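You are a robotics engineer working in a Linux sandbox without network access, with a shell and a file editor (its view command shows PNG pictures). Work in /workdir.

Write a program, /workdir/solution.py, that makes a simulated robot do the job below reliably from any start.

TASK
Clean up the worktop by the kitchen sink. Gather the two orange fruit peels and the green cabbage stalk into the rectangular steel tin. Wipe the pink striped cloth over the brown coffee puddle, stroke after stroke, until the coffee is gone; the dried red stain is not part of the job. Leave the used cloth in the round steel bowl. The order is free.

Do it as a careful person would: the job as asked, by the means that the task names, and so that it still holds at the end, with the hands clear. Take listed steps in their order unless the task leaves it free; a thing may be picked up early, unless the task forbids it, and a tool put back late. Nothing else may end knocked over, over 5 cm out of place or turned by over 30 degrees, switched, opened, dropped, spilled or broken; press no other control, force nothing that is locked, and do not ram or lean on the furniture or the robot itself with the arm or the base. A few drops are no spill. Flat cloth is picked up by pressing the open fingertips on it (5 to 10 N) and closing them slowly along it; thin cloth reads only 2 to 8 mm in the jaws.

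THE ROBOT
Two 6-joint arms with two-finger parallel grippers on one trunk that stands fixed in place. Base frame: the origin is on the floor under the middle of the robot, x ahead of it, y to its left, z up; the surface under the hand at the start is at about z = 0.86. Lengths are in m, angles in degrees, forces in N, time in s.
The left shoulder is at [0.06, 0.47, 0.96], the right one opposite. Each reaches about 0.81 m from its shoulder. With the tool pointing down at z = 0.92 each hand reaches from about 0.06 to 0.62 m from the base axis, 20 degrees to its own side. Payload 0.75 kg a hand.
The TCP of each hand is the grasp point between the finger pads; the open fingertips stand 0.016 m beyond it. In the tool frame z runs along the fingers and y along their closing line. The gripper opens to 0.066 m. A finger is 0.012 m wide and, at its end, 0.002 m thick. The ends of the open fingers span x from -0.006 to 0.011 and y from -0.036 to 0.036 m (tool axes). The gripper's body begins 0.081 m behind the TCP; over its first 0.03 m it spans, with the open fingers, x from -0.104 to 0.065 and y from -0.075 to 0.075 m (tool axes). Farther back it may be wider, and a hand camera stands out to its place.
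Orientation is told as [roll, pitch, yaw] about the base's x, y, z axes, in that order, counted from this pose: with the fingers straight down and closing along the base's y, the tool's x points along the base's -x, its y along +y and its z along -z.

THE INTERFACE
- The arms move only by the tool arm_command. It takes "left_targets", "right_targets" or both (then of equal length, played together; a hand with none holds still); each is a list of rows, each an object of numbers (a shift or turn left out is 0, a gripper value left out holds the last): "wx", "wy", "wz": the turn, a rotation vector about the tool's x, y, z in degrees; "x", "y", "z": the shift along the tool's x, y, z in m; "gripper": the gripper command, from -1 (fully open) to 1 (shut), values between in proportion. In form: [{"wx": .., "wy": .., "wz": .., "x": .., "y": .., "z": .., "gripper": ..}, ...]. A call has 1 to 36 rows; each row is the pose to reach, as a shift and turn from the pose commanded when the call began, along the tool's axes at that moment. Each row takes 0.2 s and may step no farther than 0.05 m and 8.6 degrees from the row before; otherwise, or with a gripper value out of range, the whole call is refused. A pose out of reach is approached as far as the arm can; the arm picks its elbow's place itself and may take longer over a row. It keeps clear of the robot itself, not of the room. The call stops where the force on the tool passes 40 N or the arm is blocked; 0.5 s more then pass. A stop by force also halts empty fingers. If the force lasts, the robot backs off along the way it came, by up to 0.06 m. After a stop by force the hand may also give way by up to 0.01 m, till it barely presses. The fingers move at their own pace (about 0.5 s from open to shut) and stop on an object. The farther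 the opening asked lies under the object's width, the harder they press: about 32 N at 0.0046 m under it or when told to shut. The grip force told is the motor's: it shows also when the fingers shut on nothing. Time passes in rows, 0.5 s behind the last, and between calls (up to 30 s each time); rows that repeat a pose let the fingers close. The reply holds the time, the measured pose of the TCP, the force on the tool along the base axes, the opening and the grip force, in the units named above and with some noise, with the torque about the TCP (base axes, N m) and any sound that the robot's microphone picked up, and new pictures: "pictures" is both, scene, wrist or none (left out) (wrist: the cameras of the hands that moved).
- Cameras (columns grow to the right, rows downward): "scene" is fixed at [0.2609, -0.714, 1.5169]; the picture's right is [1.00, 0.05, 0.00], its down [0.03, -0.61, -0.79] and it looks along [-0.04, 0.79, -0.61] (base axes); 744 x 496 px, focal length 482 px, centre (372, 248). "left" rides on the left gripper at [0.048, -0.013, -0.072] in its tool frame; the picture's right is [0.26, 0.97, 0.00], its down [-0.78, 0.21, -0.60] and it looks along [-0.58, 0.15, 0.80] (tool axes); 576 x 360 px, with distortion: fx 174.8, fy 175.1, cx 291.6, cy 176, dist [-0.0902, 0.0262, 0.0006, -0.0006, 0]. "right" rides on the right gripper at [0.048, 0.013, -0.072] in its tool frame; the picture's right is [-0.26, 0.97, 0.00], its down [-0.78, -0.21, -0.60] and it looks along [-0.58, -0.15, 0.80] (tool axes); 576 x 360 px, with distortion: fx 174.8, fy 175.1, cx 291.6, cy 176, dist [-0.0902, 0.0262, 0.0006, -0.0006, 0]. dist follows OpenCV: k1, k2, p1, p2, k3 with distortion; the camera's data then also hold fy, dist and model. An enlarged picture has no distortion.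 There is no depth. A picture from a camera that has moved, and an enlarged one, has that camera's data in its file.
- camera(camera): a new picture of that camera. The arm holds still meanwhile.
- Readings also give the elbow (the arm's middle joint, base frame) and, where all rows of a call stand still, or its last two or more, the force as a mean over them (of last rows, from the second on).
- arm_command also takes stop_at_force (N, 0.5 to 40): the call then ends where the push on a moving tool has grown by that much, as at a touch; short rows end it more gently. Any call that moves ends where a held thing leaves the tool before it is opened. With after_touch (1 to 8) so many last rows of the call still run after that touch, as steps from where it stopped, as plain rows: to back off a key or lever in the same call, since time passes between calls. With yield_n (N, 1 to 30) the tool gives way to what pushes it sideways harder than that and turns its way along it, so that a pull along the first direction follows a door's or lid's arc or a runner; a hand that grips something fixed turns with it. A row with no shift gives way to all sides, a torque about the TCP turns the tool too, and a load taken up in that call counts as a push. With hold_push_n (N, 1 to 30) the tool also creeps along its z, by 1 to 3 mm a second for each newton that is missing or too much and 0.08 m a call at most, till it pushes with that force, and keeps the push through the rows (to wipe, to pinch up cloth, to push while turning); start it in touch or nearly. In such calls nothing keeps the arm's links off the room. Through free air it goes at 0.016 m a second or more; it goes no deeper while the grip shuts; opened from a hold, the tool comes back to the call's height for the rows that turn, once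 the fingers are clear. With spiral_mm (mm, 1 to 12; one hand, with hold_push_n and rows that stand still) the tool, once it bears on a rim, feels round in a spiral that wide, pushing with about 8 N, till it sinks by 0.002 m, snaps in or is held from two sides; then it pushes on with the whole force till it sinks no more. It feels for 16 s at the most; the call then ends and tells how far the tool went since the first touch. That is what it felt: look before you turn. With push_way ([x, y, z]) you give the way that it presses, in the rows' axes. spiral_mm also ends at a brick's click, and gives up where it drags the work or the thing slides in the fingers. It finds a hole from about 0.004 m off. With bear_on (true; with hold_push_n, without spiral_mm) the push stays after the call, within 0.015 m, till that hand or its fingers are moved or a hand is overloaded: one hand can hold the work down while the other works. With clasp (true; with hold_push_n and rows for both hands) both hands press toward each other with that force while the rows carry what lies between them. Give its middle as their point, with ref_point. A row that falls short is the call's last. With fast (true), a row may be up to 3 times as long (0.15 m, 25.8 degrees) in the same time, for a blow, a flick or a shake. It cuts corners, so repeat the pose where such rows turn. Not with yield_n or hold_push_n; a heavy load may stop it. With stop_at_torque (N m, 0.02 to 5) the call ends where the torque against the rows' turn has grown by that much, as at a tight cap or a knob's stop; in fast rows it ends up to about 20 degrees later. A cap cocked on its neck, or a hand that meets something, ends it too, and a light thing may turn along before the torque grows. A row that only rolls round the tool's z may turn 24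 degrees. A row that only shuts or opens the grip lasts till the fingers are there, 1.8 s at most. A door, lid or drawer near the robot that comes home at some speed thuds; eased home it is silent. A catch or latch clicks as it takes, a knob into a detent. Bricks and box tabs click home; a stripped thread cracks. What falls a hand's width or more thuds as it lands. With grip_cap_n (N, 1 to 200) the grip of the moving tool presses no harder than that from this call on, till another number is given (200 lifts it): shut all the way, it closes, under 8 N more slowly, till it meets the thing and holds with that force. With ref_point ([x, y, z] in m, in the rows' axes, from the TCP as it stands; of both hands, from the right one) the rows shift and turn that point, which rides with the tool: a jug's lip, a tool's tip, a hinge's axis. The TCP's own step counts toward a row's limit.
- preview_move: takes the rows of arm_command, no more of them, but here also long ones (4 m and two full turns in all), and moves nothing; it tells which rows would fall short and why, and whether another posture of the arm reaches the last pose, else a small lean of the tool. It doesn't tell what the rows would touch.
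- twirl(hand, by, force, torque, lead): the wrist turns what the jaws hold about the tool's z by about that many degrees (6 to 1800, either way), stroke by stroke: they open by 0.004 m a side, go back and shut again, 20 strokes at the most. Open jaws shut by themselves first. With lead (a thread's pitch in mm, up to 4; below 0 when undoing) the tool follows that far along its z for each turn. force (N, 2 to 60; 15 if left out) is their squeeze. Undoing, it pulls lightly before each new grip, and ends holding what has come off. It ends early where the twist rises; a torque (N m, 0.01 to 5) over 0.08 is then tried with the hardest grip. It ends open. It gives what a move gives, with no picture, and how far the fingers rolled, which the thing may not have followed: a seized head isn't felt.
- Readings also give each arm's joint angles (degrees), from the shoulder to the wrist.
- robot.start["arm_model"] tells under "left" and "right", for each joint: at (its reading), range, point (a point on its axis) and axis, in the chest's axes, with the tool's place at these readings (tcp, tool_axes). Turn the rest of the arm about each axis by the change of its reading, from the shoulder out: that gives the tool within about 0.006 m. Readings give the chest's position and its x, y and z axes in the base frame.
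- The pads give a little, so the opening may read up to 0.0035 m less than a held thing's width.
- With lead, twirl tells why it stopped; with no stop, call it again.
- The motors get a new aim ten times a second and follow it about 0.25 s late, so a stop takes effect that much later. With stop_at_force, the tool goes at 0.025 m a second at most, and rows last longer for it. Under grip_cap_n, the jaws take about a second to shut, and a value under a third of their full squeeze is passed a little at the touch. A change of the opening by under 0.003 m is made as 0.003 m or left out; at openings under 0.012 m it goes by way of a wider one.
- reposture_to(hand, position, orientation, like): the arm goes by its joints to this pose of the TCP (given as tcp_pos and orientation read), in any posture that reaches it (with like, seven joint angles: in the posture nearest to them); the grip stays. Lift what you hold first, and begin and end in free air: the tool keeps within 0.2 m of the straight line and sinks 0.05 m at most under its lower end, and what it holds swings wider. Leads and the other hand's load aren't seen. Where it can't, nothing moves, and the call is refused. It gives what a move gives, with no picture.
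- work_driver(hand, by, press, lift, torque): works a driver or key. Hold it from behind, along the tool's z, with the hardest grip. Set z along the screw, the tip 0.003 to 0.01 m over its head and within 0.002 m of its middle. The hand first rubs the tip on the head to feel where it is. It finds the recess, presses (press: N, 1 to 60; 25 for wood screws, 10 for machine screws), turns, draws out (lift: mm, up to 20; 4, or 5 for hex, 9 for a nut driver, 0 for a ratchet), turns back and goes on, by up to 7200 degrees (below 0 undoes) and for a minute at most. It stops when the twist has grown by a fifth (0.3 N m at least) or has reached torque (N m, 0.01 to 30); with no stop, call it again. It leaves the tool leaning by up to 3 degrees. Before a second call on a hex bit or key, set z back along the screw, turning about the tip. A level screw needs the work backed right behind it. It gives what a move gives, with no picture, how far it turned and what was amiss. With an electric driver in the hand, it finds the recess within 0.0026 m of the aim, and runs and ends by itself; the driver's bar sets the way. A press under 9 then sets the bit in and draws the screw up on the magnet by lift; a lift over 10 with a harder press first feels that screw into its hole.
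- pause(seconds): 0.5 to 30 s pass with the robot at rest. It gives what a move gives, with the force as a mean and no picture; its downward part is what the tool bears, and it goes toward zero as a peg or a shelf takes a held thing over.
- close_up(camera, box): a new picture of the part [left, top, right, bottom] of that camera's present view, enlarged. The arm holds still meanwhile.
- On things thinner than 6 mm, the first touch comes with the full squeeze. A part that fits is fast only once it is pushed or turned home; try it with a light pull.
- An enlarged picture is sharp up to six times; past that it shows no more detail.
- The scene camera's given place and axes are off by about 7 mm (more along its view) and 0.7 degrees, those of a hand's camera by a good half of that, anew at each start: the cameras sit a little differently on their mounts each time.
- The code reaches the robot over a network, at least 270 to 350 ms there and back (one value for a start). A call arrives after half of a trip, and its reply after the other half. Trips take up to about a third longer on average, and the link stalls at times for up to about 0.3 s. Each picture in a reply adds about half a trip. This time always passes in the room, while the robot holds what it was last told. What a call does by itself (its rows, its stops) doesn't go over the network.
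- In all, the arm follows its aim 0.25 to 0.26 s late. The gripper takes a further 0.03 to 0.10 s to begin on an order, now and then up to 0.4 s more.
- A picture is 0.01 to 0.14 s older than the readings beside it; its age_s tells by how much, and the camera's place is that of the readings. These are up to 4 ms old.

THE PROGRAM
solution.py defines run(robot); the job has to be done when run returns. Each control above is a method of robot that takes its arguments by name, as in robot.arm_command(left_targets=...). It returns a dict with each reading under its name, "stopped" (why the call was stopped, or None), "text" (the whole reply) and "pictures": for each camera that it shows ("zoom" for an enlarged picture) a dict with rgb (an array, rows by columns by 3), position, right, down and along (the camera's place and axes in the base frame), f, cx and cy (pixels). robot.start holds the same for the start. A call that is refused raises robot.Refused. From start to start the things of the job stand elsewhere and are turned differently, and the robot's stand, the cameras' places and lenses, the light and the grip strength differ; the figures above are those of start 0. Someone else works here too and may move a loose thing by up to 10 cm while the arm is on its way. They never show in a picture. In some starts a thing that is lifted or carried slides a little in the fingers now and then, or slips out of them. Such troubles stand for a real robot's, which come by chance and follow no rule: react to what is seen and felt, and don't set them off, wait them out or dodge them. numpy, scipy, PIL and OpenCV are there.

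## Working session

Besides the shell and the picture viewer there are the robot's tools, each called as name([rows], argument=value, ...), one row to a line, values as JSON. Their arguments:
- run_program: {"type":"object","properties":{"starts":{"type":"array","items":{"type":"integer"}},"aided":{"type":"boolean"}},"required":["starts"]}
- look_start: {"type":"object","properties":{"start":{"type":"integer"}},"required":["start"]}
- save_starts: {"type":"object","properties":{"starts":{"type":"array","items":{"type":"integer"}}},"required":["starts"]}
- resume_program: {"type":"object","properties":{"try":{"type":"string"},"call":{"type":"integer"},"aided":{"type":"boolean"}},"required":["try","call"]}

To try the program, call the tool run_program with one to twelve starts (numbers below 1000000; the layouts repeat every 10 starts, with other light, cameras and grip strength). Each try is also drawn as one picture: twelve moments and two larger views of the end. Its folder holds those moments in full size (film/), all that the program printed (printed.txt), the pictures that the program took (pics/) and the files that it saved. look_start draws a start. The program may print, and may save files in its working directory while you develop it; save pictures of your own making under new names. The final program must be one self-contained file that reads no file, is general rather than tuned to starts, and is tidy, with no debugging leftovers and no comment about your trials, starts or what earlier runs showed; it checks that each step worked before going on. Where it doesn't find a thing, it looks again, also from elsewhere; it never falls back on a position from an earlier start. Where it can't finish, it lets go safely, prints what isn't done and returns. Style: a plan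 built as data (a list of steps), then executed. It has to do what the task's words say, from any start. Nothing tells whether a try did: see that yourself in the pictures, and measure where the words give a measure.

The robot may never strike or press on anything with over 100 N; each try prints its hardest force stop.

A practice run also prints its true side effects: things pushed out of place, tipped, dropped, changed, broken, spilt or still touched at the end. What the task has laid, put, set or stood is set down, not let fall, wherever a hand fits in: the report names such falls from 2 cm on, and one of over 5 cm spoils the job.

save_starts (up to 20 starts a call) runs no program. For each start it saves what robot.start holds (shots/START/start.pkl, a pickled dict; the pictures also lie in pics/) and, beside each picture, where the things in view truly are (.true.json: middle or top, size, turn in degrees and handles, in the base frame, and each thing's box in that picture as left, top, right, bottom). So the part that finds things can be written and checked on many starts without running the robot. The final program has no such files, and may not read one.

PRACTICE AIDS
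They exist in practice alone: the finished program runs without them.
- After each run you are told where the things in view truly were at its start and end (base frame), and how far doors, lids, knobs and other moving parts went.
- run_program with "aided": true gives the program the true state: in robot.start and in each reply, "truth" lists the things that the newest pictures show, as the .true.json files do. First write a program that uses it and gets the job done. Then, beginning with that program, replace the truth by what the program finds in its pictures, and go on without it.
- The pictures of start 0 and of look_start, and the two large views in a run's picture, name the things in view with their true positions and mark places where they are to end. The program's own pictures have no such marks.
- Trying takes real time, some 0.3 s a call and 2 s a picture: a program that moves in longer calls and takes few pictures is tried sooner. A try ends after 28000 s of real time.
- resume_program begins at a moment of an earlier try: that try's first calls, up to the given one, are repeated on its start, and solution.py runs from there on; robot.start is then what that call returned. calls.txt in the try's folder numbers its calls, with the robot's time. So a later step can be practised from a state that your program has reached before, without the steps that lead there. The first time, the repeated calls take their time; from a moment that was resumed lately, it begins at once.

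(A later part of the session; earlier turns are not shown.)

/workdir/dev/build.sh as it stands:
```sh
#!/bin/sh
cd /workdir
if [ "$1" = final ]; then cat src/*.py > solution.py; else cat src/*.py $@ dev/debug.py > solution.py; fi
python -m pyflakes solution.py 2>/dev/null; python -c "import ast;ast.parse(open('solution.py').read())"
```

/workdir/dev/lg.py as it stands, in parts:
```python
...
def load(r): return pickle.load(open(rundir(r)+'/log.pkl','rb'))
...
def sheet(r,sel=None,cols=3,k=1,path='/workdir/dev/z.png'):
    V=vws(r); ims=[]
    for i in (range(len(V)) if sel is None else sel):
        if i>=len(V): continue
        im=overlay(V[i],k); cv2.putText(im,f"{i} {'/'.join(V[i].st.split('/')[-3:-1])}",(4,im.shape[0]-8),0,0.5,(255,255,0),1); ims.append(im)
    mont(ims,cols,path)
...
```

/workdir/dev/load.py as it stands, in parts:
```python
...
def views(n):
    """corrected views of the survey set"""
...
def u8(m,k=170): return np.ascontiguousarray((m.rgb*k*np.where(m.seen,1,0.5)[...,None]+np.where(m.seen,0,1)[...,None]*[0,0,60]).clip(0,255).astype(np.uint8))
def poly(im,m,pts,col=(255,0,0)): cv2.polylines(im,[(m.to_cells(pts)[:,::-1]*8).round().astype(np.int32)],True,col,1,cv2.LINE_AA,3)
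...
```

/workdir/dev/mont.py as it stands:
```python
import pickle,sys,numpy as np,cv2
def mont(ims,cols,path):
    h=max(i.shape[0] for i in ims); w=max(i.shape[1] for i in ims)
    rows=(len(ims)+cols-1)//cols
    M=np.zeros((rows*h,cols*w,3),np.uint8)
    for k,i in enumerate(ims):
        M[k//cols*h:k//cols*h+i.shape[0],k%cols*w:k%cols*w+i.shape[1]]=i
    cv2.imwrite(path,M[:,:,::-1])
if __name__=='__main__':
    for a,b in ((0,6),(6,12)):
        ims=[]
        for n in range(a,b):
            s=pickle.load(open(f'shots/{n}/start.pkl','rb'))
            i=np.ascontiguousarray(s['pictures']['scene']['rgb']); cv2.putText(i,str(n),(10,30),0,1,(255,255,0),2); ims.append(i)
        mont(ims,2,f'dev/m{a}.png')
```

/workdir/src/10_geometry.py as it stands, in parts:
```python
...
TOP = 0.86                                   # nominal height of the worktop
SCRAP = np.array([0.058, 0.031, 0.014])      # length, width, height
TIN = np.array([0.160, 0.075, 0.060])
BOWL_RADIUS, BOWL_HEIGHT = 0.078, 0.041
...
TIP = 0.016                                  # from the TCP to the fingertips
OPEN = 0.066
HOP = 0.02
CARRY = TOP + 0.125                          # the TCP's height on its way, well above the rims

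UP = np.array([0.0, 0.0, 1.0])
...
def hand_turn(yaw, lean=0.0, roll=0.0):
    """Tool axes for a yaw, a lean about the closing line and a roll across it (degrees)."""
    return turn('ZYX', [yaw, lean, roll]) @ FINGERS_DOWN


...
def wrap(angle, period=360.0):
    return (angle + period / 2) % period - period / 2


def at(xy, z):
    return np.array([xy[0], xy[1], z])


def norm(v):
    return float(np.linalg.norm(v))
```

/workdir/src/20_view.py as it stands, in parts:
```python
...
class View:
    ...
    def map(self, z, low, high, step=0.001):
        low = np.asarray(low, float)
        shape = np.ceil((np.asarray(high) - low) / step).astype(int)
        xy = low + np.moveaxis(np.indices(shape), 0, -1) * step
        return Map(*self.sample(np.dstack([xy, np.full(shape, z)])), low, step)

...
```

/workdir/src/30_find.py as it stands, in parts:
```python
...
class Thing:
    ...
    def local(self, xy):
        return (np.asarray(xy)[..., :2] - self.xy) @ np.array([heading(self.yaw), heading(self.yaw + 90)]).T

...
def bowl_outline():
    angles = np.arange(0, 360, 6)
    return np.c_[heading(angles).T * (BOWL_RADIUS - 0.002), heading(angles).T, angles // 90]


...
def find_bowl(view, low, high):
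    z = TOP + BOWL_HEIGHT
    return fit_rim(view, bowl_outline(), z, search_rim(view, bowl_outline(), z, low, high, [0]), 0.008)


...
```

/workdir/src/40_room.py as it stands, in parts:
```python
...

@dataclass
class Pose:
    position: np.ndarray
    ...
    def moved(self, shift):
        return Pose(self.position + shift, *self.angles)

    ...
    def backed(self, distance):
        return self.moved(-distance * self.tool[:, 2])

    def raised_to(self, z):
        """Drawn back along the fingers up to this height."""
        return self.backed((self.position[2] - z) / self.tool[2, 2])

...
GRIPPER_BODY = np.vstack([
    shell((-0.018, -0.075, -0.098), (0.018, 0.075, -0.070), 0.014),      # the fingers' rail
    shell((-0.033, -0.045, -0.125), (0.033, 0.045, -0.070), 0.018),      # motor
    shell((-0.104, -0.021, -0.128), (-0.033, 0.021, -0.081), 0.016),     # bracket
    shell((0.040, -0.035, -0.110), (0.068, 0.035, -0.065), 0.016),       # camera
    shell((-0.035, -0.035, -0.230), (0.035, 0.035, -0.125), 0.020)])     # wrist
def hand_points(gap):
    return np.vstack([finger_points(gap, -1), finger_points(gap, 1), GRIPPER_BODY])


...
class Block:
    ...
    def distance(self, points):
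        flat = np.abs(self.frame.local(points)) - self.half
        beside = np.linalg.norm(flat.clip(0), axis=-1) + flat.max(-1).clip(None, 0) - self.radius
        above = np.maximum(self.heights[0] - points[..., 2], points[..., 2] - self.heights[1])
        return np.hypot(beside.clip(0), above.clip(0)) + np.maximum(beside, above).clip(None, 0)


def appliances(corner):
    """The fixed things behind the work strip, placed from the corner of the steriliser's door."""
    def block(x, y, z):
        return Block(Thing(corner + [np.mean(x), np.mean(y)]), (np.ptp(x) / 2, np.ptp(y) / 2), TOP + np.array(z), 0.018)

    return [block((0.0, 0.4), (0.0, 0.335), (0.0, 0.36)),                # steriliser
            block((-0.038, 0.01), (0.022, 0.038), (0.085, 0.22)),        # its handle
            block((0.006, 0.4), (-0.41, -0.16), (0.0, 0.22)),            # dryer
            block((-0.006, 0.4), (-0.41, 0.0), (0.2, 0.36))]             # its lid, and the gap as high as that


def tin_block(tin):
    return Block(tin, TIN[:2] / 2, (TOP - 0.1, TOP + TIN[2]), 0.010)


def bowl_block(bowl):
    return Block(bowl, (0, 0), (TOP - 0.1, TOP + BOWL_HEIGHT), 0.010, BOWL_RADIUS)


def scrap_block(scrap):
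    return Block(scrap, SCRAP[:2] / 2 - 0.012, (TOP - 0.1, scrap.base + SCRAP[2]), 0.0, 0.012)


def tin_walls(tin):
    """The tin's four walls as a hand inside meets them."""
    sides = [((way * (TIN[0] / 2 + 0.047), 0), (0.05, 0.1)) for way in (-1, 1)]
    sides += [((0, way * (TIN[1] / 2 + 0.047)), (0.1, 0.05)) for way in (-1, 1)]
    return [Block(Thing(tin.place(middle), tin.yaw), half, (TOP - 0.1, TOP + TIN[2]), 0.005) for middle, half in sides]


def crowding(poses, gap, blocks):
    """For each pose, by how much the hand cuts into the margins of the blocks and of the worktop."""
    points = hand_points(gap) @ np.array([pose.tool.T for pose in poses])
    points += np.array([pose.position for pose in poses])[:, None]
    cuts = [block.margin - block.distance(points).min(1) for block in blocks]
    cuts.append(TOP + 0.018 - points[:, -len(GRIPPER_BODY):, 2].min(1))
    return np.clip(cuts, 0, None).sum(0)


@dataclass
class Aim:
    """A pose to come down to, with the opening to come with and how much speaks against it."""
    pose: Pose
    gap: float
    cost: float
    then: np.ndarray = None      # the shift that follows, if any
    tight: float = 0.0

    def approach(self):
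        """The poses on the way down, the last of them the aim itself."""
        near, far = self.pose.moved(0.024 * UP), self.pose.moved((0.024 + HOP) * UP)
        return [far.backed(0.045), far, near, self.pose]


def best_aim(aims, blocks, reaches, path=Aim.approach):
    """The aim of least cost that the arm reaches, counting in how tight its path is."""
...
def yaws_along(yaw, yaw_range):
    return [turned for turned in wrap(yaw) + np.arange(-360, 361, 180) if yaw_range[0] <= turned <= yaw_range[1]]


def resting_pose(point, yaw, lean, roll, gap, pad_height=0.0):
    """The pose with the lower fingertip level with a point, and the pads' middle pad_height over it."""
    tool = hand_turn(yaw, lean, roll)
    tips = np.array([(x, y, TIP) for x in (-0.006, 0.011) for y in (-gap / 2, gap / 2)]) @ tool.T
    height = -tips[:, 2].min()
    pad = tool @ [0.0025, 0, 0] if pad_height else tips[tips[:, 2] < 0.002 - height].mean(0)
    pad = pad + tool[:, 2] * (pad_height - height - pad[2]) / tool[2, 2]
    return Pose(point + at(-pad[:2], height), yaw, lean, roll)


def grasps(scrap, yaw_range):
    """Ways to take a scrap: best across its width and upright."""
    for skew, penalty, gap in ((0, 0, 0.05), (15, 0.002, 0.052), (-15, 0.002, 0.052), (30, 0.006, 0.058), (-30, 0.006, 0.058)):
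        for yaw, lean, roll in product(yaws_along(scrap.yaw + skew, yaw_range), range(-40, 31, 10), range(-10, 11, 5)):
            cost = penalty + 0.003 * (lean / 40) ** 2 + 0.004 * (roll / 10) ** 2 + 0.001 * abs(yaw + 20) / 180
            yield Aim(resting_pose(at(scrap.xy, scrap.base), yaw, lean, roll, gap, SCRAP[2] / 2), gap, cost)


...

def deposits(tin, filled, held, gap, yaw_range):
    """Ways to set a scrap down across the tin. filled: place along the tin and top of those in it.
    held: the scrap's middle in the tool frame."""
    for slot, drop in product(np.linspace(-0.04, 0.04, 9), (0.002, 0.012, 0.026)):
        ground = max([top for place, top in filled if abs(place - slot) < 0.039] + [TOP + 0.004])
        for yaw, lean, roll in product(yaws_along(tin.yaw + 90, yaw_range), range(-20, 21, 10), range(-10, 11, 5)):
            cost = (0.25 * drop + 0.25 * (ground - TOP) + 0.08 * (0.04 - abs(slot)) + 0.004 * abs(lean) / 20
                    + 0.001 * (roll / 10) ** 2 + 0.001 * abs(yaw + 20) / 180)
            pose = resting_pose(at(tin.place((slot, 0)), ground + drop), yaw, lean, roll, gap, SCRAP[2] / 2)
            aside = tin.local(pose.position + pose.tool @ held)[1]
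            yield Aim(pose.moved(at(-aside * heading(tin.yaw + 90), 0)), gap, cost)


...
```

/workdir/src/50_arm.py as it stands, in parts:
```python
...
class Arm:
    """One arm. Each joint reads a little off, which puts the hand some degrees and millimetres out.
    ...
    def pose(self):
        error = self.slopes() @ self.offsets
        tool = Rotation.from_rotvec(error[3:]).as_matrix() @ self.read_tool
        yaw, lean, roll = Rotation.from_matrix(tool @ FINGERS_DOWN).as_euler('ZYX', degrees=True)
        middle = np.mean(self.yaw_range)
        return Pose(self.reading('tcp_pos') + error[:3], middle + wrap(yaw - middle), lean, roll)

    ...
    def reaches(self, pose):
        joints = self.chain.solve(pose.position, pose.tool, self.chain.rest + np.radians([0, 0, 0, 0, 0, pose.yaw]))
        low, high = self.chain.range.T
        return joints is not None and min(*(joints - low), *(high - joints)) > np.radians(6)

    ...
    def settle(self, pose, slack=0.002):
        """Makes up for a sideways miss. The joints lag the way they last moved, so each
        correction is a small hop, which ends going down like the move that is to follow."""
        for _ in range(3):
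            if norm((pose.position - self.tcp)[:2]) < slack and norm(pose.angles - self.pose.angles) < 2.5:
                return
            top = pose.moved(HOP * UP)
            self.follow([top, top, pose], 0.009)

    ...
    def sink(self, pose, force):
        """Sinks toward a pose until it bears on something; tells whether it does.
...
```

```bash
cd /workdir && python dev/lg.py 4 10 110 | grep -v "find_bowl"
```

```text
10 PIC3 next_scrap/look_from TRUE p(270,118,867)-103.0 T(351,287,890)119.0 s(334,104,867)-90.0 p(420,122,867)-114.0 C(353,-203,861) B(337,-38,880)179.0
       find_tin (351,287)28° s0.54
       find_scraps p(424,123)68° s0.86 p(272,120)78° s0.87 s(336,105)89° s0.78
       best_aim (272,117,876) -102,0,0 c0.5 t0.0
12 PIC4 pick/come_down_on 
       find_scraps p(261,120)78° s0.88 s(326,105)88° s0.79
13 l come_down_on/follow (263,116,901) (-3,-3,-98) F (2,-1,7) g50.0/0 
14 PIC5 pick/come_down_on 
       find_scraps p(262,119)76° s0.87
15 l come_down_on/sink (262,116,880) (-3,-2,-97) F (0,1,-1) g49.9/0 row 8 (left hand): force
16 l come_down_on/sink (263,114,880) (-3,-3,-97) F (1,-3,-1) g50.0/0 row 3 (left hand): force
17 l pick/set_gap (263,116,880) (-3,-2,-97) F (2,-4,1) g29.6/3 
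       touch miss 2.8 offsets [ 2.   0.1  0.3 -4.2 -0.4 -1.7] -0.4
18 l gather_scrap/pick (260,119,892) (-4,-1,-97) F (-1,0,-10) g29.5/2 
19 l gather_scrap/pick (263,116,988) (-4,-1,-97) F (0,0,-10) g29.1/5 
20 PIC6 gather_scrap/pick TRUE p(267,120,975)-105.0^2 T(351,287,890)119.0 s(334,104,867)-90.0 p(420,122,867)-114.0 C(353,-203,861) B(337,-38,880)179.0
       best_aim (320,266,885) -62,0,-10 c2.7 t1.9
22 PIC7 deposit/tin_again TRUE p(318,270,1026)-65.0^11 T(351,287,890)119.0 s(334,104,867)-90.0 p(420,122,867)-114.0 C(353,-203,861) B(337,-38,880)179.0
       find_tin (349,284)28° s0.42
23 l gather_scrap/deposit (317,262,978) (-13,-3,-57) F (2,0,6) g29.1/5 
24 PIC8 deposit/tin_again TRUE p(315,267,962)-66.0^9 T(351,287,890)119.0 s(334,104,867)-90.0 p(420,122,867)-114.0 C(353,-203,861) B(337,-38,880)179.0
       find_tin (347,284)27° s0.37
25 l settle/follow (315,259,966) (-13,-2,-58) F (2,0,7) g29.1/4 
26 l deposit/sink (316,258,891) (-13,-2,-58) F (2,0,7) g29.1/4 
27 l deposit/set_gap (316,258,890) (-14,-2,-58) F (-2,1,5) g38.1/0 
28 l gather_scrap/deposit (314,259,985) (-15,0,-58) F (1,0,-9) g38.1/0 
29 l gather_scrap/set_gap (315,258,987) (-15,0,-58) F (4,-3,-7) g66.0/0 
31 PIC9 next_scrap/look_from TRUE p(310,262,871)-69.0 T(348,284,890)118.0 s(334,104,867)-90.0 p(420,122,867)-114.0 C(353,-203,861) B(337,-38,880)179.0
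       find_tin (349,284)29° s0.56
       find_scraps p(423,123)68° s0.84 s(337,105)89° s0.77
       best_aim (337,102,876) -91,0,0 c0.4 t0.0
33 PIC10 pick/come_down_on 
       find_scraps s(327,105)89° s0.82
34 l come_down_on/follow (333,100,908) (-3,-3,-86) F (2,-2,7) g51.0/0 
35 PIC11 pick/come_down_on 
       find_scraps s(327,105)87° s0.81
36 l settle/follow (329,102,903) (-3,-3,-86) F (2,-2,5) g51.0/0 
37 l come_down_on/sink (328,104,880) (-4,-2,-86) F (-6,8,-2) g51.0/0 row 8 (left hand): force
38 l come_down_on/sink (328,104,881) (-4,-2,-86) F (1,-2,1) g51.0/0 row 3 (left hand): force
39 l pick/set_gap (327,105,881) (-4,-1,-85) F (-3,4,1) g28.8/6 
       touch miss 0.7 offsets [ 2.   0.2  0.2 -4.3 -0.4 -1.7] -0.3
40 l gather_scrap/pick (325,107,890) (-4,0,-85) F (0,0,-9) g28.8/7 
41 l gather_scrap/pick (328,103,989) (-5,0,-85) F (0,1,-8) g28.8/6 
42 PIC12 gather_scrap/pick TRUE p(310,262,871)-69.0 T(348,284,890)118.0 s(330,100,973)-92.0^2 p(420,122,867)-114.0 C(353,-203,861) B(337,-38,880)179.0
       best_aim (382,303,885) -61,0,10 c2.7 t0.0
46 PIC13 deposit/tin_again TRUE p(310,262,871)-69.0 T(348,284,890)118.0 s(386,304,1020)-64.0^10 p(420,122,867)-114.0 C(353,-203,861) B(337,-38,880)179.0
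       find_tin (344,284)29° s0.39
47 l gather_scrap/deposit (375,303,973) (7,-4,-57) F (2,0,6) g28.8/6 
48 PIC14 deposit/tin_again TRUE p(310,262,871)-69.0 T(348,284,890)118.0 s(381,302,961)-65.0^12 p(420,122,867)-114.0 C(353,-203,861) B(337,-38,880)179.0
       find_tin (342,282)29° s0.36
49 l settle/follow (374,301,963) (7,-2,-56) F (2,0,7) g28.8/6 
50 l deposit/sink (374,299,886) (6,-2,-56) F (0,-1,6) g28.8/6 
51 l deposit/set_gap (374,300,886) (6,-2,-56) F (-3,2,3) g37.8/0 
52 l gather_scrap/deposit (373,301,980) (5,0,-56) F (1,-1,-9) g37.8/0 
53 l gather_scrap/set_gap (373,301,982) (6,0,-56) F (7,-3,-4) g65.8/0 
55 PIC15 next_scrap/look_from TRUE p(310,262,871)-69.0 T(348,284,890)118.0 s(379,298,871)-65.0 p(420,122,867)-114.0 C(353,-203,861) B(337,-38,880)179.0
       find_tin (349,284)28° s0.58
       find_scraps p(423,122)68° s0.83
       best_aim (418,118,883) 68,-30,-10 c6.2 t28.8
       best_aim (417,117,892) -45,-40,30 c8.8 t0.3
57 PIC16 draw_out/come_down_on 
       find_scraps p(421,118)70° s0.79
58 l come_down_on/follow (420,124,912) (24,-40,-36) F (1,-2,5) g0.0/9 
59 PIC17 draw_out/come_down_on 
       find_scraps p(421,117)70° s0.82
60 l come_down_on/sink (424,124,887) (25,-41,-36) F (2,-1,-1) g0.0/9 row 10 (left hand): force
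61 l come_down_on/sink (424,125,887) (25,-41,-36) F (-1,5,0) g0.0/9 row 3 (left hand): force
62 l gather_scrap/draw_out (370,125,875) (25,-40,-36) F (11,-12,-2) g0.0/10 
63 l gather_scrap/draw_out (362,128,894) (26,-39,-36) F (0,1,-10) g0.0/9 
67 PIC18 next_scrap/look_from 
       find_tin (349,284)28° s0.57
       find_scraps p(423,122)68° s0.84
       best_aim (418,118,883) 68,-30,-10 c6.2 t28.5
       best_aim (417,117,892) -45,-40,30 c8.8 t0.3
69 PIC19 draw_out/come_down_on 
       find_scraps p(421,118)70° s0.80
70 l come_down_on/follow (422,123,911) (25,-40,-37) F (1,-2,6) g0.0/9 
71 PIC20 draw_out/come_down_on 
       find_scraps p(421,117)70° s0.83
72 l settle/follow (421,126,910) (24,-40,-35) F (1,-4,5) g0.0/9 
73 l come_down_on/sink (423,125,887) (25,-41,-37) F (1,-1,0) g0.0/9 row 10 (left hand): force
74 l come_down_on/sink (423,125,887) (25,-41,-36) F (0,0,1) g0.0/9 row 3 (left hand): force
75 l gather_scrap/draw_out (370,126,874) (26,-41,-36) F (11,-12,-2) g0.0/8 
76 l gather_scrap/draw_out (362,129,893) (26,-39,-36) F (0,0,-10) g0.0/9 
80 PIC21 next_scrap/look_from 
       find_tin (349,284)28° s0.58
       find_scraps p(423,122)68° s0.84
       best_aim (418,118,883) 68,-30,-10 c6.2 t28.2
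82 PIC22 pick/come_down_on 
       find_scraps p(426,130)69° s0.87
83 l come_down_on/follow (423,121,926) (-11,-27,69) F (7,-25,23) g49.9/0 
84 PIC23 pick/come_down_on 
       find_scraps p(427,129)68° s0.86
85 l settle/follow (419,123,926) (-10,-26,70) F (-5,6,-2) g49.9/0 row 6 (left hand): the force on the tool passed its limit at 40 N (the readings are from after the stop)
86 l  (419,124,965) (-8,-28,69) F (0,-1,-9) g49.9/0 
87 l gather_scrap/set_gap (419,124,967) (-8,-28,69) F (0,1,-8) g65.9/0 
89 PIC24 next_scrap/look_from 
       find_tin (349,284)28° s0.51
       find_scraps p(423,122)68° s0.83
       best_aim (418,118,883) 68,-30,-10 c6.2 t28.5
       best_aim (417,117,892) -45,-40,30 c8.8 t0.3
91 PIC25 draw_out/come_down_on 
       find_scraps p(421,118)70° s0.81
92 l come_down_on/follow (419,123,913) (24,-40,-36) F (1,-3,5) g0.0/8 
93 PIC26 draw_out/come_down_on 
       find_scraps p(422,117)70° s0.83
94 l settle/follow (421,126,912) (24,-40,-36) F (0,-3,6) g0.0/7 
95 l come_down_on/sink (424,124,887) (25,-41,-37) F (1,0,-1) g0.0/8 row 11 (left hand): force
96 l come_down_on/sink (424,124,887) (25,-41,-37) F (-2,1,1) g0.0/7 row 3 (left hand): force
97 l gather_scrap/draw_out (370,125,874) (26,-41,-36) F (11,-11,-2) g0.0/7 
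98 l gather_scrap/draw_out (363,128,893) (26,-39,-36) F (2,0,-10) g0.0/7 
102 PIC27 next_scrap/look_from 
       find_tin (349,284)27° s0.62
       find_scraps p(424,122)67° s0.84
       best_aim (418,118,883) 67,-30,-10 c6.2 t28.2
       best_aim (418,117,892) -45,-40,30 c8.8 t0.3
104 PIC28 draw_out/come_down_on 
       find_scraps p(422,118)70° s0.80
105 l come_down_on/follow (422,124,912) (25,-40,-36) F (0,-3,7) g0.0/8 
106 PIC29 draw_out/come_down_on 
       find_scraps p(421,117)69° s0.82
107 l settle/follow (422,127,911) (25,-40,-35) F (1,-3,6) g0.0/7 
108 l come_down_on/sink (423,125,887) (26,-41,-37) F (-2,2,-1) g0.0/7 row 10 (left hand): force
109 l come_down_on/sink (423,125,888) (25,-41,-36) F (-2,5,-1) g0.0/7 row 3 (left hand): force
110 l gather_scrap/draw_out (369,126,874) (25,-41,-36) F (10,-11,-2) g0.0/8 
```

```bash
cd /workdir
python - <<'EOF'
p='src/40_room.py'; s=open(p).read()
old=s[s.index("def resting_pose("):s.index("def deposits(")]
new='''def resting_pose(point, yaw, lean, roll, gap):
    """The pose with the lower fingertip level with a point, and a scrap lying there between the pads."""
    tool = hand_turn(yaw, lean, roll)
    height = -min(tool[2] @ (x, y, TIP) for x in (-0.006, 0.011) for y in (-gap / 2, gap / 2))
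    pad = tool @ [0.0025, 0, 0]
    pad = pad + tool[:, 2] * (SCRAP[2] / 2 - height - pad[2]) / tool[2, 2]
    return Pose(point + at(-pad[:2], height), yaw, lean, roll)


# How far the jaws are turned from square across a scrap: the cost of that, and the opening it takes.
SKEWS = {0: (0.0, 0.050), 15: (0.002, 0.052), 30: (0.005, 0.058), 45: (0.008, OPEN), 60: (0.011, OPEN), 90: (0.02, OPEN)}


def grasps(scrap, yaw_range):
    """Ways to take a scrap. Best is upright and across its width; taken askew, it turns in the jaws."""
    for (skew, (penalty, gap)), way in product(SKEWS.items(), (-1, 1)):
        for yaw, lean, roll in product(yaws_along(scrap.yaw + way * skew, yaw_range),
                                       (-45, -40, -30, -20, -10, 0, 10, 20, 30), range(-10, 11, 5)):
            cost = penalty + 0.003 * (lean / 40) ** 2 + 0.004 * (roll / 10) ** 2 + 0.001 * abs(yaw + 20) / 180
            yield Aim(resting_pose(at(scrap.xy, scrap.base), yaw, lean, roll, gap), gap, cost)


'''
s=s.replace(old,new).replace("yaw, lean, roll, gap, SCRAP[2] / 2)","yaw, lean, roll, gap)").replace("    then: np.ndarray = None      # the shift that follows, if any\n","")
open(p,'w').write(s)
EOF
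cat > dev/tplan.py <<'EOF'
import sys; sys.path.insert(0,'/workdir/dev')
from load import *
class R: start=pickle.load(open('/workdir/shots/0/start.pkl','rb'))
arm=Arm(R,'left')
for n in range(20,30):
    V,T=views(n)
    piv=np.array(T['steriliser door'][0]['pivot']); corner=piv[:2]-[0,0.33]
    S=[Thing(np.array(t['centre'][:2]),t['yaw']) for k in('fruit peel','cabbage stalk') for t in T[k]]
    t=T['steel loaf tin'][0]; tin=Thing(np.array(t['centre'][:2]),t['yaw']+90)
    bowl=Thing(np.array(T['scrap bowl'][0]['centre'][:2]))
    S.sort(key=lambda s:s.xy[0]); sc=S[2]
    t0=time.time()
    O=[tin_block(tin),bowl_block(bowl)]; B=appliances(corner)+O
    g=best_aim(grasps(sc,arm.yaw_range),B,arm.reaches)
    print(f"{n} {(sc.xy-corner+[0.459,0.115]).round(3)} skew {wrap(g.pose.yaw-sc.yaw,180)} {g.pose.angles} cost {g.cost*1000:.1f} tight {g.tight*1000:.1f} {time.time()-t0:.1f}s",[int(1000*(b.margin-crowding(g.approach(),g.gap,[b]).max())) for b in B])
EOF
python dev/tplan.py
```

```text
20 [0.403 0.114] skew 45.0 [-18. -45.   5.] cost 12.8 tight 4.8 1.1s [16, 13, 16, 16, 8, 8]
21 [0.389 0.099] skew 0.0 [ 90. -10. -10.] cost 4.8 tight 3.6 0.9s [16, 18, 18, 14, 10, 10]
22 [0.402 0.091] skew 30.0 [-120.   20.    5.] cost 7.3 tight 2.3 0.9s [18, 16, 18, 15, 10, 10]
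23 [0.408 0.112] skew -60.0 [-145.   30.   10.] cost 17.4 tight 10.3 1.8s [18, 11, 18, 18, 10, 6]
24 [0.42  0.122] skew -45.0 [ 21. -45.  -5.] cost 13.0 tight 18.7 1.5s [16, 0, 16, 16, 8, 8]
25 [0.402 0.099] skew -15.0 [-105.   20.   10.] cost 7.2 tight 9.1 1.2s [18, 8, 18, 14, 10, 10]
26 [0.401 0.093] skew 15.0 [-16. -40.   5.] cost 6.0 tight 1.8 0.4s [18, 16, 18, 18, 10, 10]
27 [0.398 0.124] skew 0.0 [-21. -40.  10.] cost 7.0 tight 1.0 0.5s [18, 16, 18, 18, 10, 10]
28 [0.426 0.083] skew 15.0 [-172.   30.    0.] cost 4.5 tight 14.3 1.0s [18, 9, 18, 18, 10, -3]
29 [0.412 0.193] skew -30.0 [ 18. -45.  -5.] cost 10.0 tight 13.5 1.5s [16, 4, 16, 16, 4, 8]
```

```bash
cd /workdir && python - <<'EOF'
p='src/40_room.py'; s=open(p).read()
old=s[s.index("def crowding("):s.index("@dataclass\nclass Aim")]
new='''def crowding(poses, gap, blocks):
    """For each pose, how hard the hand is pressed for room: 0 with all margins kept, 1 or more in touch."""
    points = hand_points(gap) @ np.array([pose.tool.T for pose in poses])
    points += np.array([pose.position for pose in poses])[:, None]
    cuts = [1 - block.distance(points).min(1) / block.margin for block in blocks]
    cuts.append(1 - (points[:, -len(GRIPPER_BODY):, 2].min(1) - TOP) / 0.018)
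    return np.sum(np.clip(cuts, 0, None) ** 2, 0)


'''
s=s.replace(old,new)
s=s.replace("scrap.base + SCRAP[2]), 0.0, 0.012)","scrap.base + SCRAP[2]), 0.006, 0.012)").replace("SCRAP[:2] / 2 - 0.012, (TOP","SCRAP[:2] / 2 - 0.014, (TOP")
s=s.replace("TOP + np.array(z), 0.018)","TOP + np.array(z), 0.022)").replace("TOP + TIN[2]), 0.010)","TOP + TIN[2]), 0.014)").replace("TOP + BOWL_HEIGHT), 0.010,","TOP + BOWL_HEIGHT), 0.014,")
s=s.replace("TOP + TIN[2]), 0.005) for","TOP + TIN[2]), 0.006) for")
s=s.replace("SKEWS = {0: (0.0, 0.050), 15: (0.002, 0.052), 30: (0.005, 0.058), 45: (0.008, OPEN), 60: (0.011, OPEN), 90: (0.02, OPEN)}",
"SKEWS = {0: (0.0, 0.050), 15: (0.02, 0.052), 30: (0.06, 0.058), 45: (0.11, OPEN), 60: (0.16, OPEN), 90: (0.3, OPEN)}")
s=s.replace("cost = penalty + 0.003 * (lean / 40) ** 2 + 0.004 * (roll / 10) ** 2 + 0.001 * abs(yaw + 20) / 180","cost = penalty + 0.04 * (lean / 40) ** 2 + 0.06 * (roll / 10) ** 2 + 0.01 * abs(yaw + 20) / 180")
s=s.replace("""            cost = (0.25 * drop + 0.25 * (ground - TOP) + 0.08 * (0.04 - abs(slot)) + 0.004 * abs(lean) / 20
                    + 0.001 * (roll / 10) ** 2 + 0.001 * abs(yaw + 20) / 180)""","""            cost = (8 * drop + 8 * (ground - TOP) + 2 * (0.04 - abs(slot)) + 0.15 * abs(lean) / 20
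                    + 0.04 * (roll / 10) ** 2 + 0.01 * abs(yaw + 20) / 180)""")
open(p,'w').write(s)
p='dev/tplan.py'; s=open(p).read()
s=s[:s.index("    print(f")]+'''    def cl(g,B):
        P=np.vstack([hand_points(g.gap)@p.tool.T+p.position for p in g.approach()]); return [int(1000*b.distance(P).min()) for b in B]+[int(1000*((GRIPPER_BODY@g.pose.tool.T+g.pose.position)[:,2].min()-TOP))]
    print(f"{n} {(sc.xy-corner+[0.459,0.115]).round(3)} skew {wrap(g.pose.yaw-sc.yaw,180)} {g.pose.angles} cost {g.cost:.2f} tight {g.tight:.2f} {time.time()-t0:.1f}s",cl(g,B))
    filled=[]; s='    '
    for k in range(3):
        d=best_aim(deposits(tin,filled,np.array([0.0025,0,0.009]),0.04,arm.yaw_range),appliances(corner)+tin_walls(tin),arm.reaches,plumb_line)
        u=tin.local(d.pose.position+d.pose.tool@[0,0,0.009])[0]; filled.append((u,d.pose.position[2]-TIP+0.012))
        s+=f" | {d.pose.angles} u {u:.3f} z {d.pose.position[2]-TIP-TOP:.3f} t{d.tight:.2f}"
    print(s)
'''
open(p,'w').write(s)
EOF
python dev/tplan.py
```

```text
20 [0.403 0.114] skew 45.0 [-18. -45.  10.] cost 0.22 tight 0.09 0.9s [46, 15, 137, 47, 25, 10, 15]
     | [-134.    0.    0.] u 0.020 z 0.006 t0.02 | [-134.    0.    0.] u 0.030 z 0.020 t0.00 | [-134.    0.   -5.] u 0.040 z 0.036 t0.00
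21 [0.389 0.099] skew 0.0 [ 90. -10. -10.] cost 0.07 tight 0.12 1.1s [16, 18, 85, 14, 62, 22, 66]
     | [-25.   0.   0.] u -0.020 z 0.006 t0.06 | [-25.   0.   0.] u -0.030 z 0.020 t0.00 | [-25. -10.   5.] u 0.020 z 0.019 t0.00
22 [0.402 0.091] skew 30.0 [-120.   20.    5.] cost 0.09 tight 0.09 1.2s [18, 16, 62, 15, 60, 16, 57]
     | [-86.   0.   0.] u -0.020 z 0.006 t0.02 | [-86.   0.   0.] u 0.020 z 0.006 t0.02 | [-86.   0.   0.] u -0.030 z 0.020 t0.00
23 [0.408 0.112] skew -60.0 [-145.   30.   10.] cost 0.25 tight 0.53 1.8s [31, 11, 102, 40, 16, 6, 35]
     | [-33.   0.   0.] u -0.020 z 0.006 t0.08 | [-33. -10.   0.] u -0.030 z 0.022 t0.00 | [-33. -10.   5.] u 0.020 z 0.019 t0.03
24 [0.42  0.122] skew -60.0 [  6. -40.  10.] cost 0.26 tight 0.51 1.6s [21, 10, 101, 11, 58, 7, 24]
     | [-61.   0.   0.] u 0.020 z 0.006 t0.02 | [-61.   0.   5.] u -0.020 z 0.008 t0.05 | [-61.   0.   0.] u 0.030 z 0.020 t0.00
25 [0.402 0.099] skew -15.0 [-105.   20.   10.] cost 0.09 tight 0.36 1.5s [29, 8, 68, 14, 27, 16, 57]
     | [-91.   0.   0.] u -0.020 z 0.006 t0.02 | [89.  0. -5.] u 0.020 z 0.008 t0.06 | [-91.   0.   0.] u -0.030 z 0.020 t0.00
26 [0.401 0.093] skew 15.0 [-16. -45.   5.] cost 0.09 tight 0.02 0.4s [46, 18, 125, 43, 40, 12, 16]
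     | [41.  0.  0.] u 0.020 z 0.006 t0.02 | [-139.    0.    0.] u -0.020 z 0.006 t0.02 | [41.  0.  0.] u 0.030 z 0.020 t0.00
27 [0.398 0.124] skew 0.0 [-21. -45.  10.] cost 0.11 tight 0.03 0.6s [50, 19, 149, 52, 37, 22, 14]
     | [-153.    0.    0.] u 0.020 z 0.006 t0.02 | [-153.    0.    0.] u -0.020 z 0.006 t0.06 | [-153.    0.    0.] u 0.030 z 0.020 t0.00
28 [0.426 0.083] skew 30.0 [-157.   20.   -5.] cost 0.09 tight 1.11 1.4s [9, 15, 48, -1, 66, 2, 57]
     | [-103.    0.    0.] u 0.020 z 0.006 t0.02 | [-103.    0.    0.] u 0.030 z 0.020 t0.00 | [-103.    0.   10.] u -0.019 z 0.009 t0.05
29 [0.412 0.193] skew -30.0 [ 18. -45.  -5.] cost 0.13 tight 0.68 1.5s [34, 4, 177, 75, 6, 62, 16]
     | [-35. -10.   0.] u 0.030 z 0.018 t0.10 | [-35. -10.   5.] u 0.030 z 0.035 t0.00 | [-35. -10.   0.] u 0.040 z 0.051 t0.00
```

```bash
cd /workdir && cat > dev/tplan2.py <<'EOF'
import sys; sys.path.insert(0,'/workdir/dev')
from load import *
class R: start=pickle.load(open('/workdir/shots/0/start.pkl','rb'))
arm=Arm(R,'left')
for n in map(int,sys.argv[1:]):
    V,T=views(n)
    piv=np.array(T['steriliser door'][0]['pivot']); corner=piv[:2]-[0,0.33]
    S=[Thing(np.array(t['centre'][:2]),t['yaw']) for k in('fruit peel','cabbage stalk') for t in T[k]]
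    t=T['steel loaf tin'][0]; tin=Thing(np.array(t['centre'][:2]),t['yaw']+90)
    bowl=Thing(np.array(T['scrap bowl'][0]['centre'][:2]))
    S.sort(key=lambda s:s.xy[0]); sc=S[2]
    B=appliances(corner)+[tin_block(tin),bowl_block(bowl)]
    def cl(g,B):
        P=np.vstack([hand_points(g.gap)@p.tool.T+p.position for p in g.approach()]); H=hand_points(g.gap)
        return [f'{int(1000*d.min())}'+(f"@{d.argmin()//len(H)}{(H[d.argmin()%len(H)]*1000).astype(int)}" if d.min()<0.014 else '') for d in (b.distance(P) for b in B)]+[int(1000*((GRIPPER_BODY@g.pose.tool.T+g.pose.position)[:,2].min()-TOP))]
    G=list(grasps(sc,arm.yaw_range))
    for g in G: g.tight=crowding(g.approach(),g.gap,B).max()
    G.sort(key=lambda g:g.cost+g.tight); seen=set()
    for g in G:
        k=(round(g.pose.yaw),g.pose.lean>0)
        if k in seen: continue
        seen.add(k)
        print(n,f"skew {wrap(g.pose.yaw-sc.yaw,180)} {g.pose.angles} c{g.cost:.2f} t{g.tight:.2f}",arm.reaches(g.approach()[0]),arm.reaches(g.pose),*cl(g,B))
        if len(seen)>4: break
EOF
python dev/tplan2.py 28 29 24 23
```

```text
28 skew 30.0 [-157.   20.   -5.] c0.09 t1.11 True True 9@1[ 68 -21 -65] 15 48 -1@0[ 68  35 -95] 66 2@3[-27  54 -40] 57
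28 skew 60.0 [-127.   20.    5.] c0.19 t1.08 True True 13@1[ 68   7 -65] 7@1[ 68 -35 -65] 46 1@0[ 68  35 -80] 70 17 58
28 skew 0.0 [ -7. -45. -10.] c0.11 t1.17 True True 20 -1@1[-24  47 -32] 109 16 22 4@3[ 27 -53 -48] 14
28 skew -15.0 [-22. -45.   5.] c0.09 t1.19 True True 19 1@1[-30  54 -48] 106 17 27 2@3[ 27 -54 -48] 16
28 skew -30.0 [-37. -40.  10.] c0.16 t1.25 True True 15 0@1[-30  57 -64] 96 12@1[-104   21  -81] 25 11@3[-21 -47 -24] 23
29 skew -30.0 [ 18. -45.  -5.] c0.13 t0.68 True True 34 4@1[-15 -41  -8] 177 75 6@3[  5  75 -70] 62 16
29 skew -15.0 [ 33. -45. -10.] c0.13 t0.70 True True 31 3@1[-18 -41 -16] 170 84 8@3[-27  51 -40] 61 14
29 skew -30.0 [-162.   30.    5.] c0.11 t1.07 True True 23 0@1[ 19  44 -16] 175 65 6@3[-18 -75 -70] 73 35
29 skew -15.0 [-147.   30.   10.] c0.11 t1.10 True True 25 -1@1[ 25  51 -40] 170 62 10@3[ 27 -54 -48] 71 34
29 skew -45.0 [  3. -45.   5.] c0.18 t1.08 True True 37 10@1[-104  -21  -81] 178 58 1@2[ 23  55 -32] 60 16
24 skew -60.0 [  6. -40.  10.] c0.26 t0.51 True True 21 10@1[-104   21  -81] 101 11@1[-104  -21  -81] 58 7@3[ 27 -61 -64] 24
24 skew -45.0 [ 21. -45. -10.] c0.22 t0.70 True True 35 3@1[-104   -7  -81] 120 30 37 17 15
24 skew -90.0 [-24. -45.   5.] c0.37 t0.85 True True 21 1@1[-89  21 -81] 141 29 16 37 16
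24 skew -60.0 [-174.   30.    5.] c0.21 t1.13 True True 22 -1@1[ 68 -21 -65] 119 35 42 25 35
24 skew -45.0 [-159.   30.   -5.] c0.16 t1.39 True True 18 -3@1[ 68 -21 -65] 89 23 66 12@3[-104   21  -81] 35
23 skew -60.0 [-145.   30.   10.] c0.25 t0.53 True True 31 11@1[ 68   7 -65] 102 40 16 6@3[-24  55 -32] 35
23 skew 60.0 [-25. -40.  10.] c0.26 t0.64 True True 36 4@1[-15  45  -8] 126 29 5@3[ 33  45 -70] 20 24
23 skew -15.0 [ 80. -20. -10.] c0.10 t1.11 False True 9@1[-30 -54 -48] 2@1[-75 -21 -81] 80 3@0[-18 -75 -84] 40 12@3[ 68  35 -65] 53
23 skew -60.0 [ 35. -40. -10.] c0.26 t1.05 True True 36 8@1[-104   -7  -81] 103 30 20 2@3[ 68 -35 -65] 24
23 skew -30.0 [-115.   20.   10.] c0.14 t1.20 True True 19 -1@1[ 68  21 -65] 82 16 32 16 57
```

```bash
cd /workdir && python - <<'EOF'
p='src/40_room.py'; s=open(p).read()
s=s.replace('''        near, far = self.pose.moved(0.024 * UP), self.pose.moved((0.024 + HOP) * UP)
        return [far.backed(0.045), far, near, self.pose]''','''        return [self.pose.raised_to(self.pose.position[2] + rise) for rise in (0.075, 0.05, 0.024, 0.0)]''')
s=s.replace('''            block((-0.006, 0.4), (-0.41, 0.0), (0.2, 0.36))]             # its lid, and the gap as high as that''','''            block((-0.006, 0.4), (-0.41, -0.16), (0.22, 0.36)),          # its lid
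            block((0.03, 0.4), (-0.16, 0.0), (0.2, 0.36))]               # the gap between: too narrow for the arm''')
open(p,'w').write(s)
p='src/50_arm.py'; s=open(p).read()
s=s.replace("            if norm((pose.position - self.tcp)[:2]) < slack and","            if norm(np.cross(pose.position - self.tcp, pose.tool[:, 2])) < slack and").replace("top = pose.moved(HOP * UP)","top = pose.backed(0.022)")
open(p,'w').write(s)
p='src/10_geometry.py'; s=open(p).read()
s=s.replace("HOP = 0.02\n","")
open(p,'w').write(s)
EOF
python dev/tplan.py | grep -v "^  "; python dev/tplan2.py 24 23 25
```

```text
20 [0.403 0.114] skew 30.0 [-33. -45.  10.] cost 0.17 tight 0.02 1.0s [39, 22, 144, 155, 93, 13, 28, 15]
21 [0.389 0.099] skew 0.0 [ 90. -10. -10.] cost 0.07 tight 0.09 1.1s [16, 18, 85, 81, 57, 62, 22, 66]
22 [0.402 0.091] skew 30.0 [-120.   20.    5.] cost 0.09 tight 0.09 1.4s [18, 16, 62, 64, 61, 60, 16, 57]
23 [0.408 0.112] skew 60.0 [-25. -40.  10.] cost 0.26 tight 0.39 2.0s [36, 17, 126, 140, 80, 5, 20, 24]
24 [0.42  0.122] skew -90.0 [-24. -40.  10.] cost 0.40 tight 0.25 1.8s [23, 10, 130, 144, 70, 28, 28, 24]
25 [0.402 0.099] skew 0.0 [ 90. -20. -10.] cost 0.08 tight 0.13 1.3s [18, 15, 62, 59, 45, 35, 12, 53]
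26 [0.401 0.093] skew 15.0 [-16. -40.   0.] cost 0.06 tight 0.00 0.2s [33, 21, 122, 138, 81, 31, 16, 25]
27 [0.398 0.124] skew -15.0 [-36. -40.  10.] cost 0.12 tight 0.00 0.6s [43, 21, 145, 157, 89, 28, 38, 23]
28 [0.426 0.083] skew 45.0 [-142.   20.   -5.] cost 0.14 tight 0.42 1.6s [12, 11, 33, 43, 31, 72, 13, 58]
29 [0.412 0.193] skew -30.0 [ 18. -45.   0.] cost 0.11 tight 0.06 1.3s [30, 16, 169, 195, 100, 13, 55, 16]
24 skew -90.0 [-24. -40.  10.] c0.40 t0.25 True True 23 10@3[-30  39 -48] 130 144 70 28 28 24
24 skew -60.0 [  6. -40.  10.] c0.26 t0.51 True True 21 10@3[-104   21  -81] 101 126 67 58 7@3[ 27 -61 -64] 24
24 skew -45.0 [ 21. -45. -10.] c0.22 t0.70 True True 35 3@3[-104   -7  -81] 120 162 79 37 17 15
24 skew -60.0 [-174.   30.    5.] c0.21 t1.13 True True 22 -1@3[ 68 -21 -65] 119 151 88 42 25 35
24 skew 60.0 [-54. -40.  10.] c0.26 t1.18 True True 10@3[-6 36 16] 2@3[-30  39 -48] 143 155 73 8@3[  68   35 -110] 54 24
23 skew 0.0 [ 95. -20. -10.] c0.08 t0.51 False False 10@3[-30 -53 -48] 11@3[-61 -21 -81] 52 55 34 55 12@3[ 68  35 -65] 53
23 skew 60.0 [-25. -40.  10.] c0.26 t0.39 True True 36 17 126 140 80 5@3[ 33  45 -70] 20 24
23 skew -60.0 [-145.   30.   10.] c0.25 t0.53 True True 31 11@3[ 68   7 -65] 102 122 93 16 6@3[-24  55 -32] 35
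23 skew -15.0 [ 80. -20. -10.] c0.10 t1.11 False True 9@3[-30 -54 -48] 2@3[-75 -21 -81] 74 74 47 40 12@3[ 68  35 -65] 53
23 skew -60.0 [ 35. -40. -10.] c0.26 t1.05 True True 36 8@3[-104   -7  -81] 103 134 80 20 2@3[ 68 -35 -65] 24
25 skew 0.0 [ 90. -20. -10.] c0.08 t0.13 True True 18 15 62 59 45 35 12@3[ 27  53 -48] 53
25 skew -15.0 [-105.   20.    5.] c0.05 t0.36 True True 21 8@3[ 68  21 -65] 53 59 44 29 16 57
25 skew -30.0 [-120.   20.   10.] c0.14 t0.33 True True 23 9@3[ 68   7 -65] 78 81 74 11@3[ 25 -54 -40] 16 57
25 skew -45.0 [-135.   20.  -10.] c0.19 t0.35 True True 17 10@3[ 68 -21 -65] 38 47 39 16 11@3[-30  39 -48] 58
25 skew -15.0 [ 75. -20. -10.] c0.10 t0.86 True True 26 1@3[-89 -21 -81] 69 67 57 20 12@3[ 68  35 -65] 53
```

```bash
cd /workdir && cat > dev/tbowl.py <<'EOF'
import sys; sys.path.insert(0,'/workdir/dev')
from load import *
ims=[]
for n in range(20,30):
    V,T=views(n); c=np.array(T['scrap bowl'][0]['centre'][:2]); s=f'{n}'
    for i in (9,3,8,0,1):
        v=V[i]; b=find_bowl(v,c-[0.06,0.12],c+[0.06,0.12]); s+=f'  dy {v.eye[1]-c[1]:.2f} e{((b.xy-c)*1000).round().astype(int)} {b.score:.2f}'
        if n%2==0 and i in (9,3,8):
            m=v.map(TOP+BOWL_HEIGHT,c-0.12,c+0.12,0.0008); im=u8(m); ims.append(im.copy()); poly(im,m,b.xy+bowl_outline()[:,:2]); ims.append(im)
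    print(s)
mont(ims,6,'dev/z.png')
EOF
python dev/tbowl.py
```

```text
20  dy -0.03 e[-7 -1] 0.57  dy 0.13 e[-6  6] 0.32  dy -0.23 e[-7 -3] 0.41  dy -0.07 e[-8 -1] 0.47  dy 0.13 e[-8  3] 0.32
21  dy -0.03 e[ 0 -1] 0.53  dy 0.17 e[-6 -5] 0.27  dy -0.17 e[ 1 -3] 0.47  dy -0.09 e[ 1 -1] 0.46  dy 0.13 e[-6 -6] 0.27
22  dy -0.03 e[-4 -6] 0.54  dy 0.12 e[ 4 19] 0.17  dy -0.22 e[-5 -8] 0.44  dy -0.08 e[-2 -4] 0.40  dy 0.13 e[ 2 -5] 0.34
23  dy -0.03 e[-3  6] 0.54  dy 0.18 e[0 4] 0.18  dy -0.17 e[-1  4] 0.32  dy -0.07 e[-1  1] 0.32  dy 0.16 e[-2 -2] 0.23
24  dy -0.03 e[1 4] 0.51  dy 0.14 e[-3 30] 0.20  dy -0.22 e[1 1] 0.39  dy -0.04 e[1 1] 0.49  dy 0.19 e[-9  1] 0.40
25  dy -0.03 e[  4 -10] 0.54  dy 0.13 e[-13   3] 0.28  dy -0.23 e[  1 -12] 0.43  dy -0.09 e[  1 -12] 0.51  dy 0.12 e[ 2 -5] 0.45
26  dy -0.03 e[-2  6] 0.53  dy 0.18 e[-3 -9] 0.24  dy -0.17 e[-1  4] 0.33  dy -0.11 e[-2 -1] 0.41  dy 0.15 e[-4 -5] 0.28
27  dy -0.02 e[-12   3] 0.58  dy 0.18 e[-3  0] 0.39  dy -0.17 e[-12   1] 0.53  dy -0.08 e[-7  3] 0.43  dy 0.14 e[-2  5] 0.51
28  dy -0.03 e[-2 12] 0.59  dy 0.18 e[-15   1] 0.33  dy -0.17 e[-1 12] 0.47  dy -0.17 e[4 7] 0.38  dy 0.11 e[-16  -3] 0.37
29  dy -0.03 e[-2 -1] 0.56  dy 0.09 e[4 0] 0.33  dy -0.27 e[-1 -7] 0.42  dy -0.08 e[-3 -1] 0.50  dy 0.17 e[3 2] 0.34
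```

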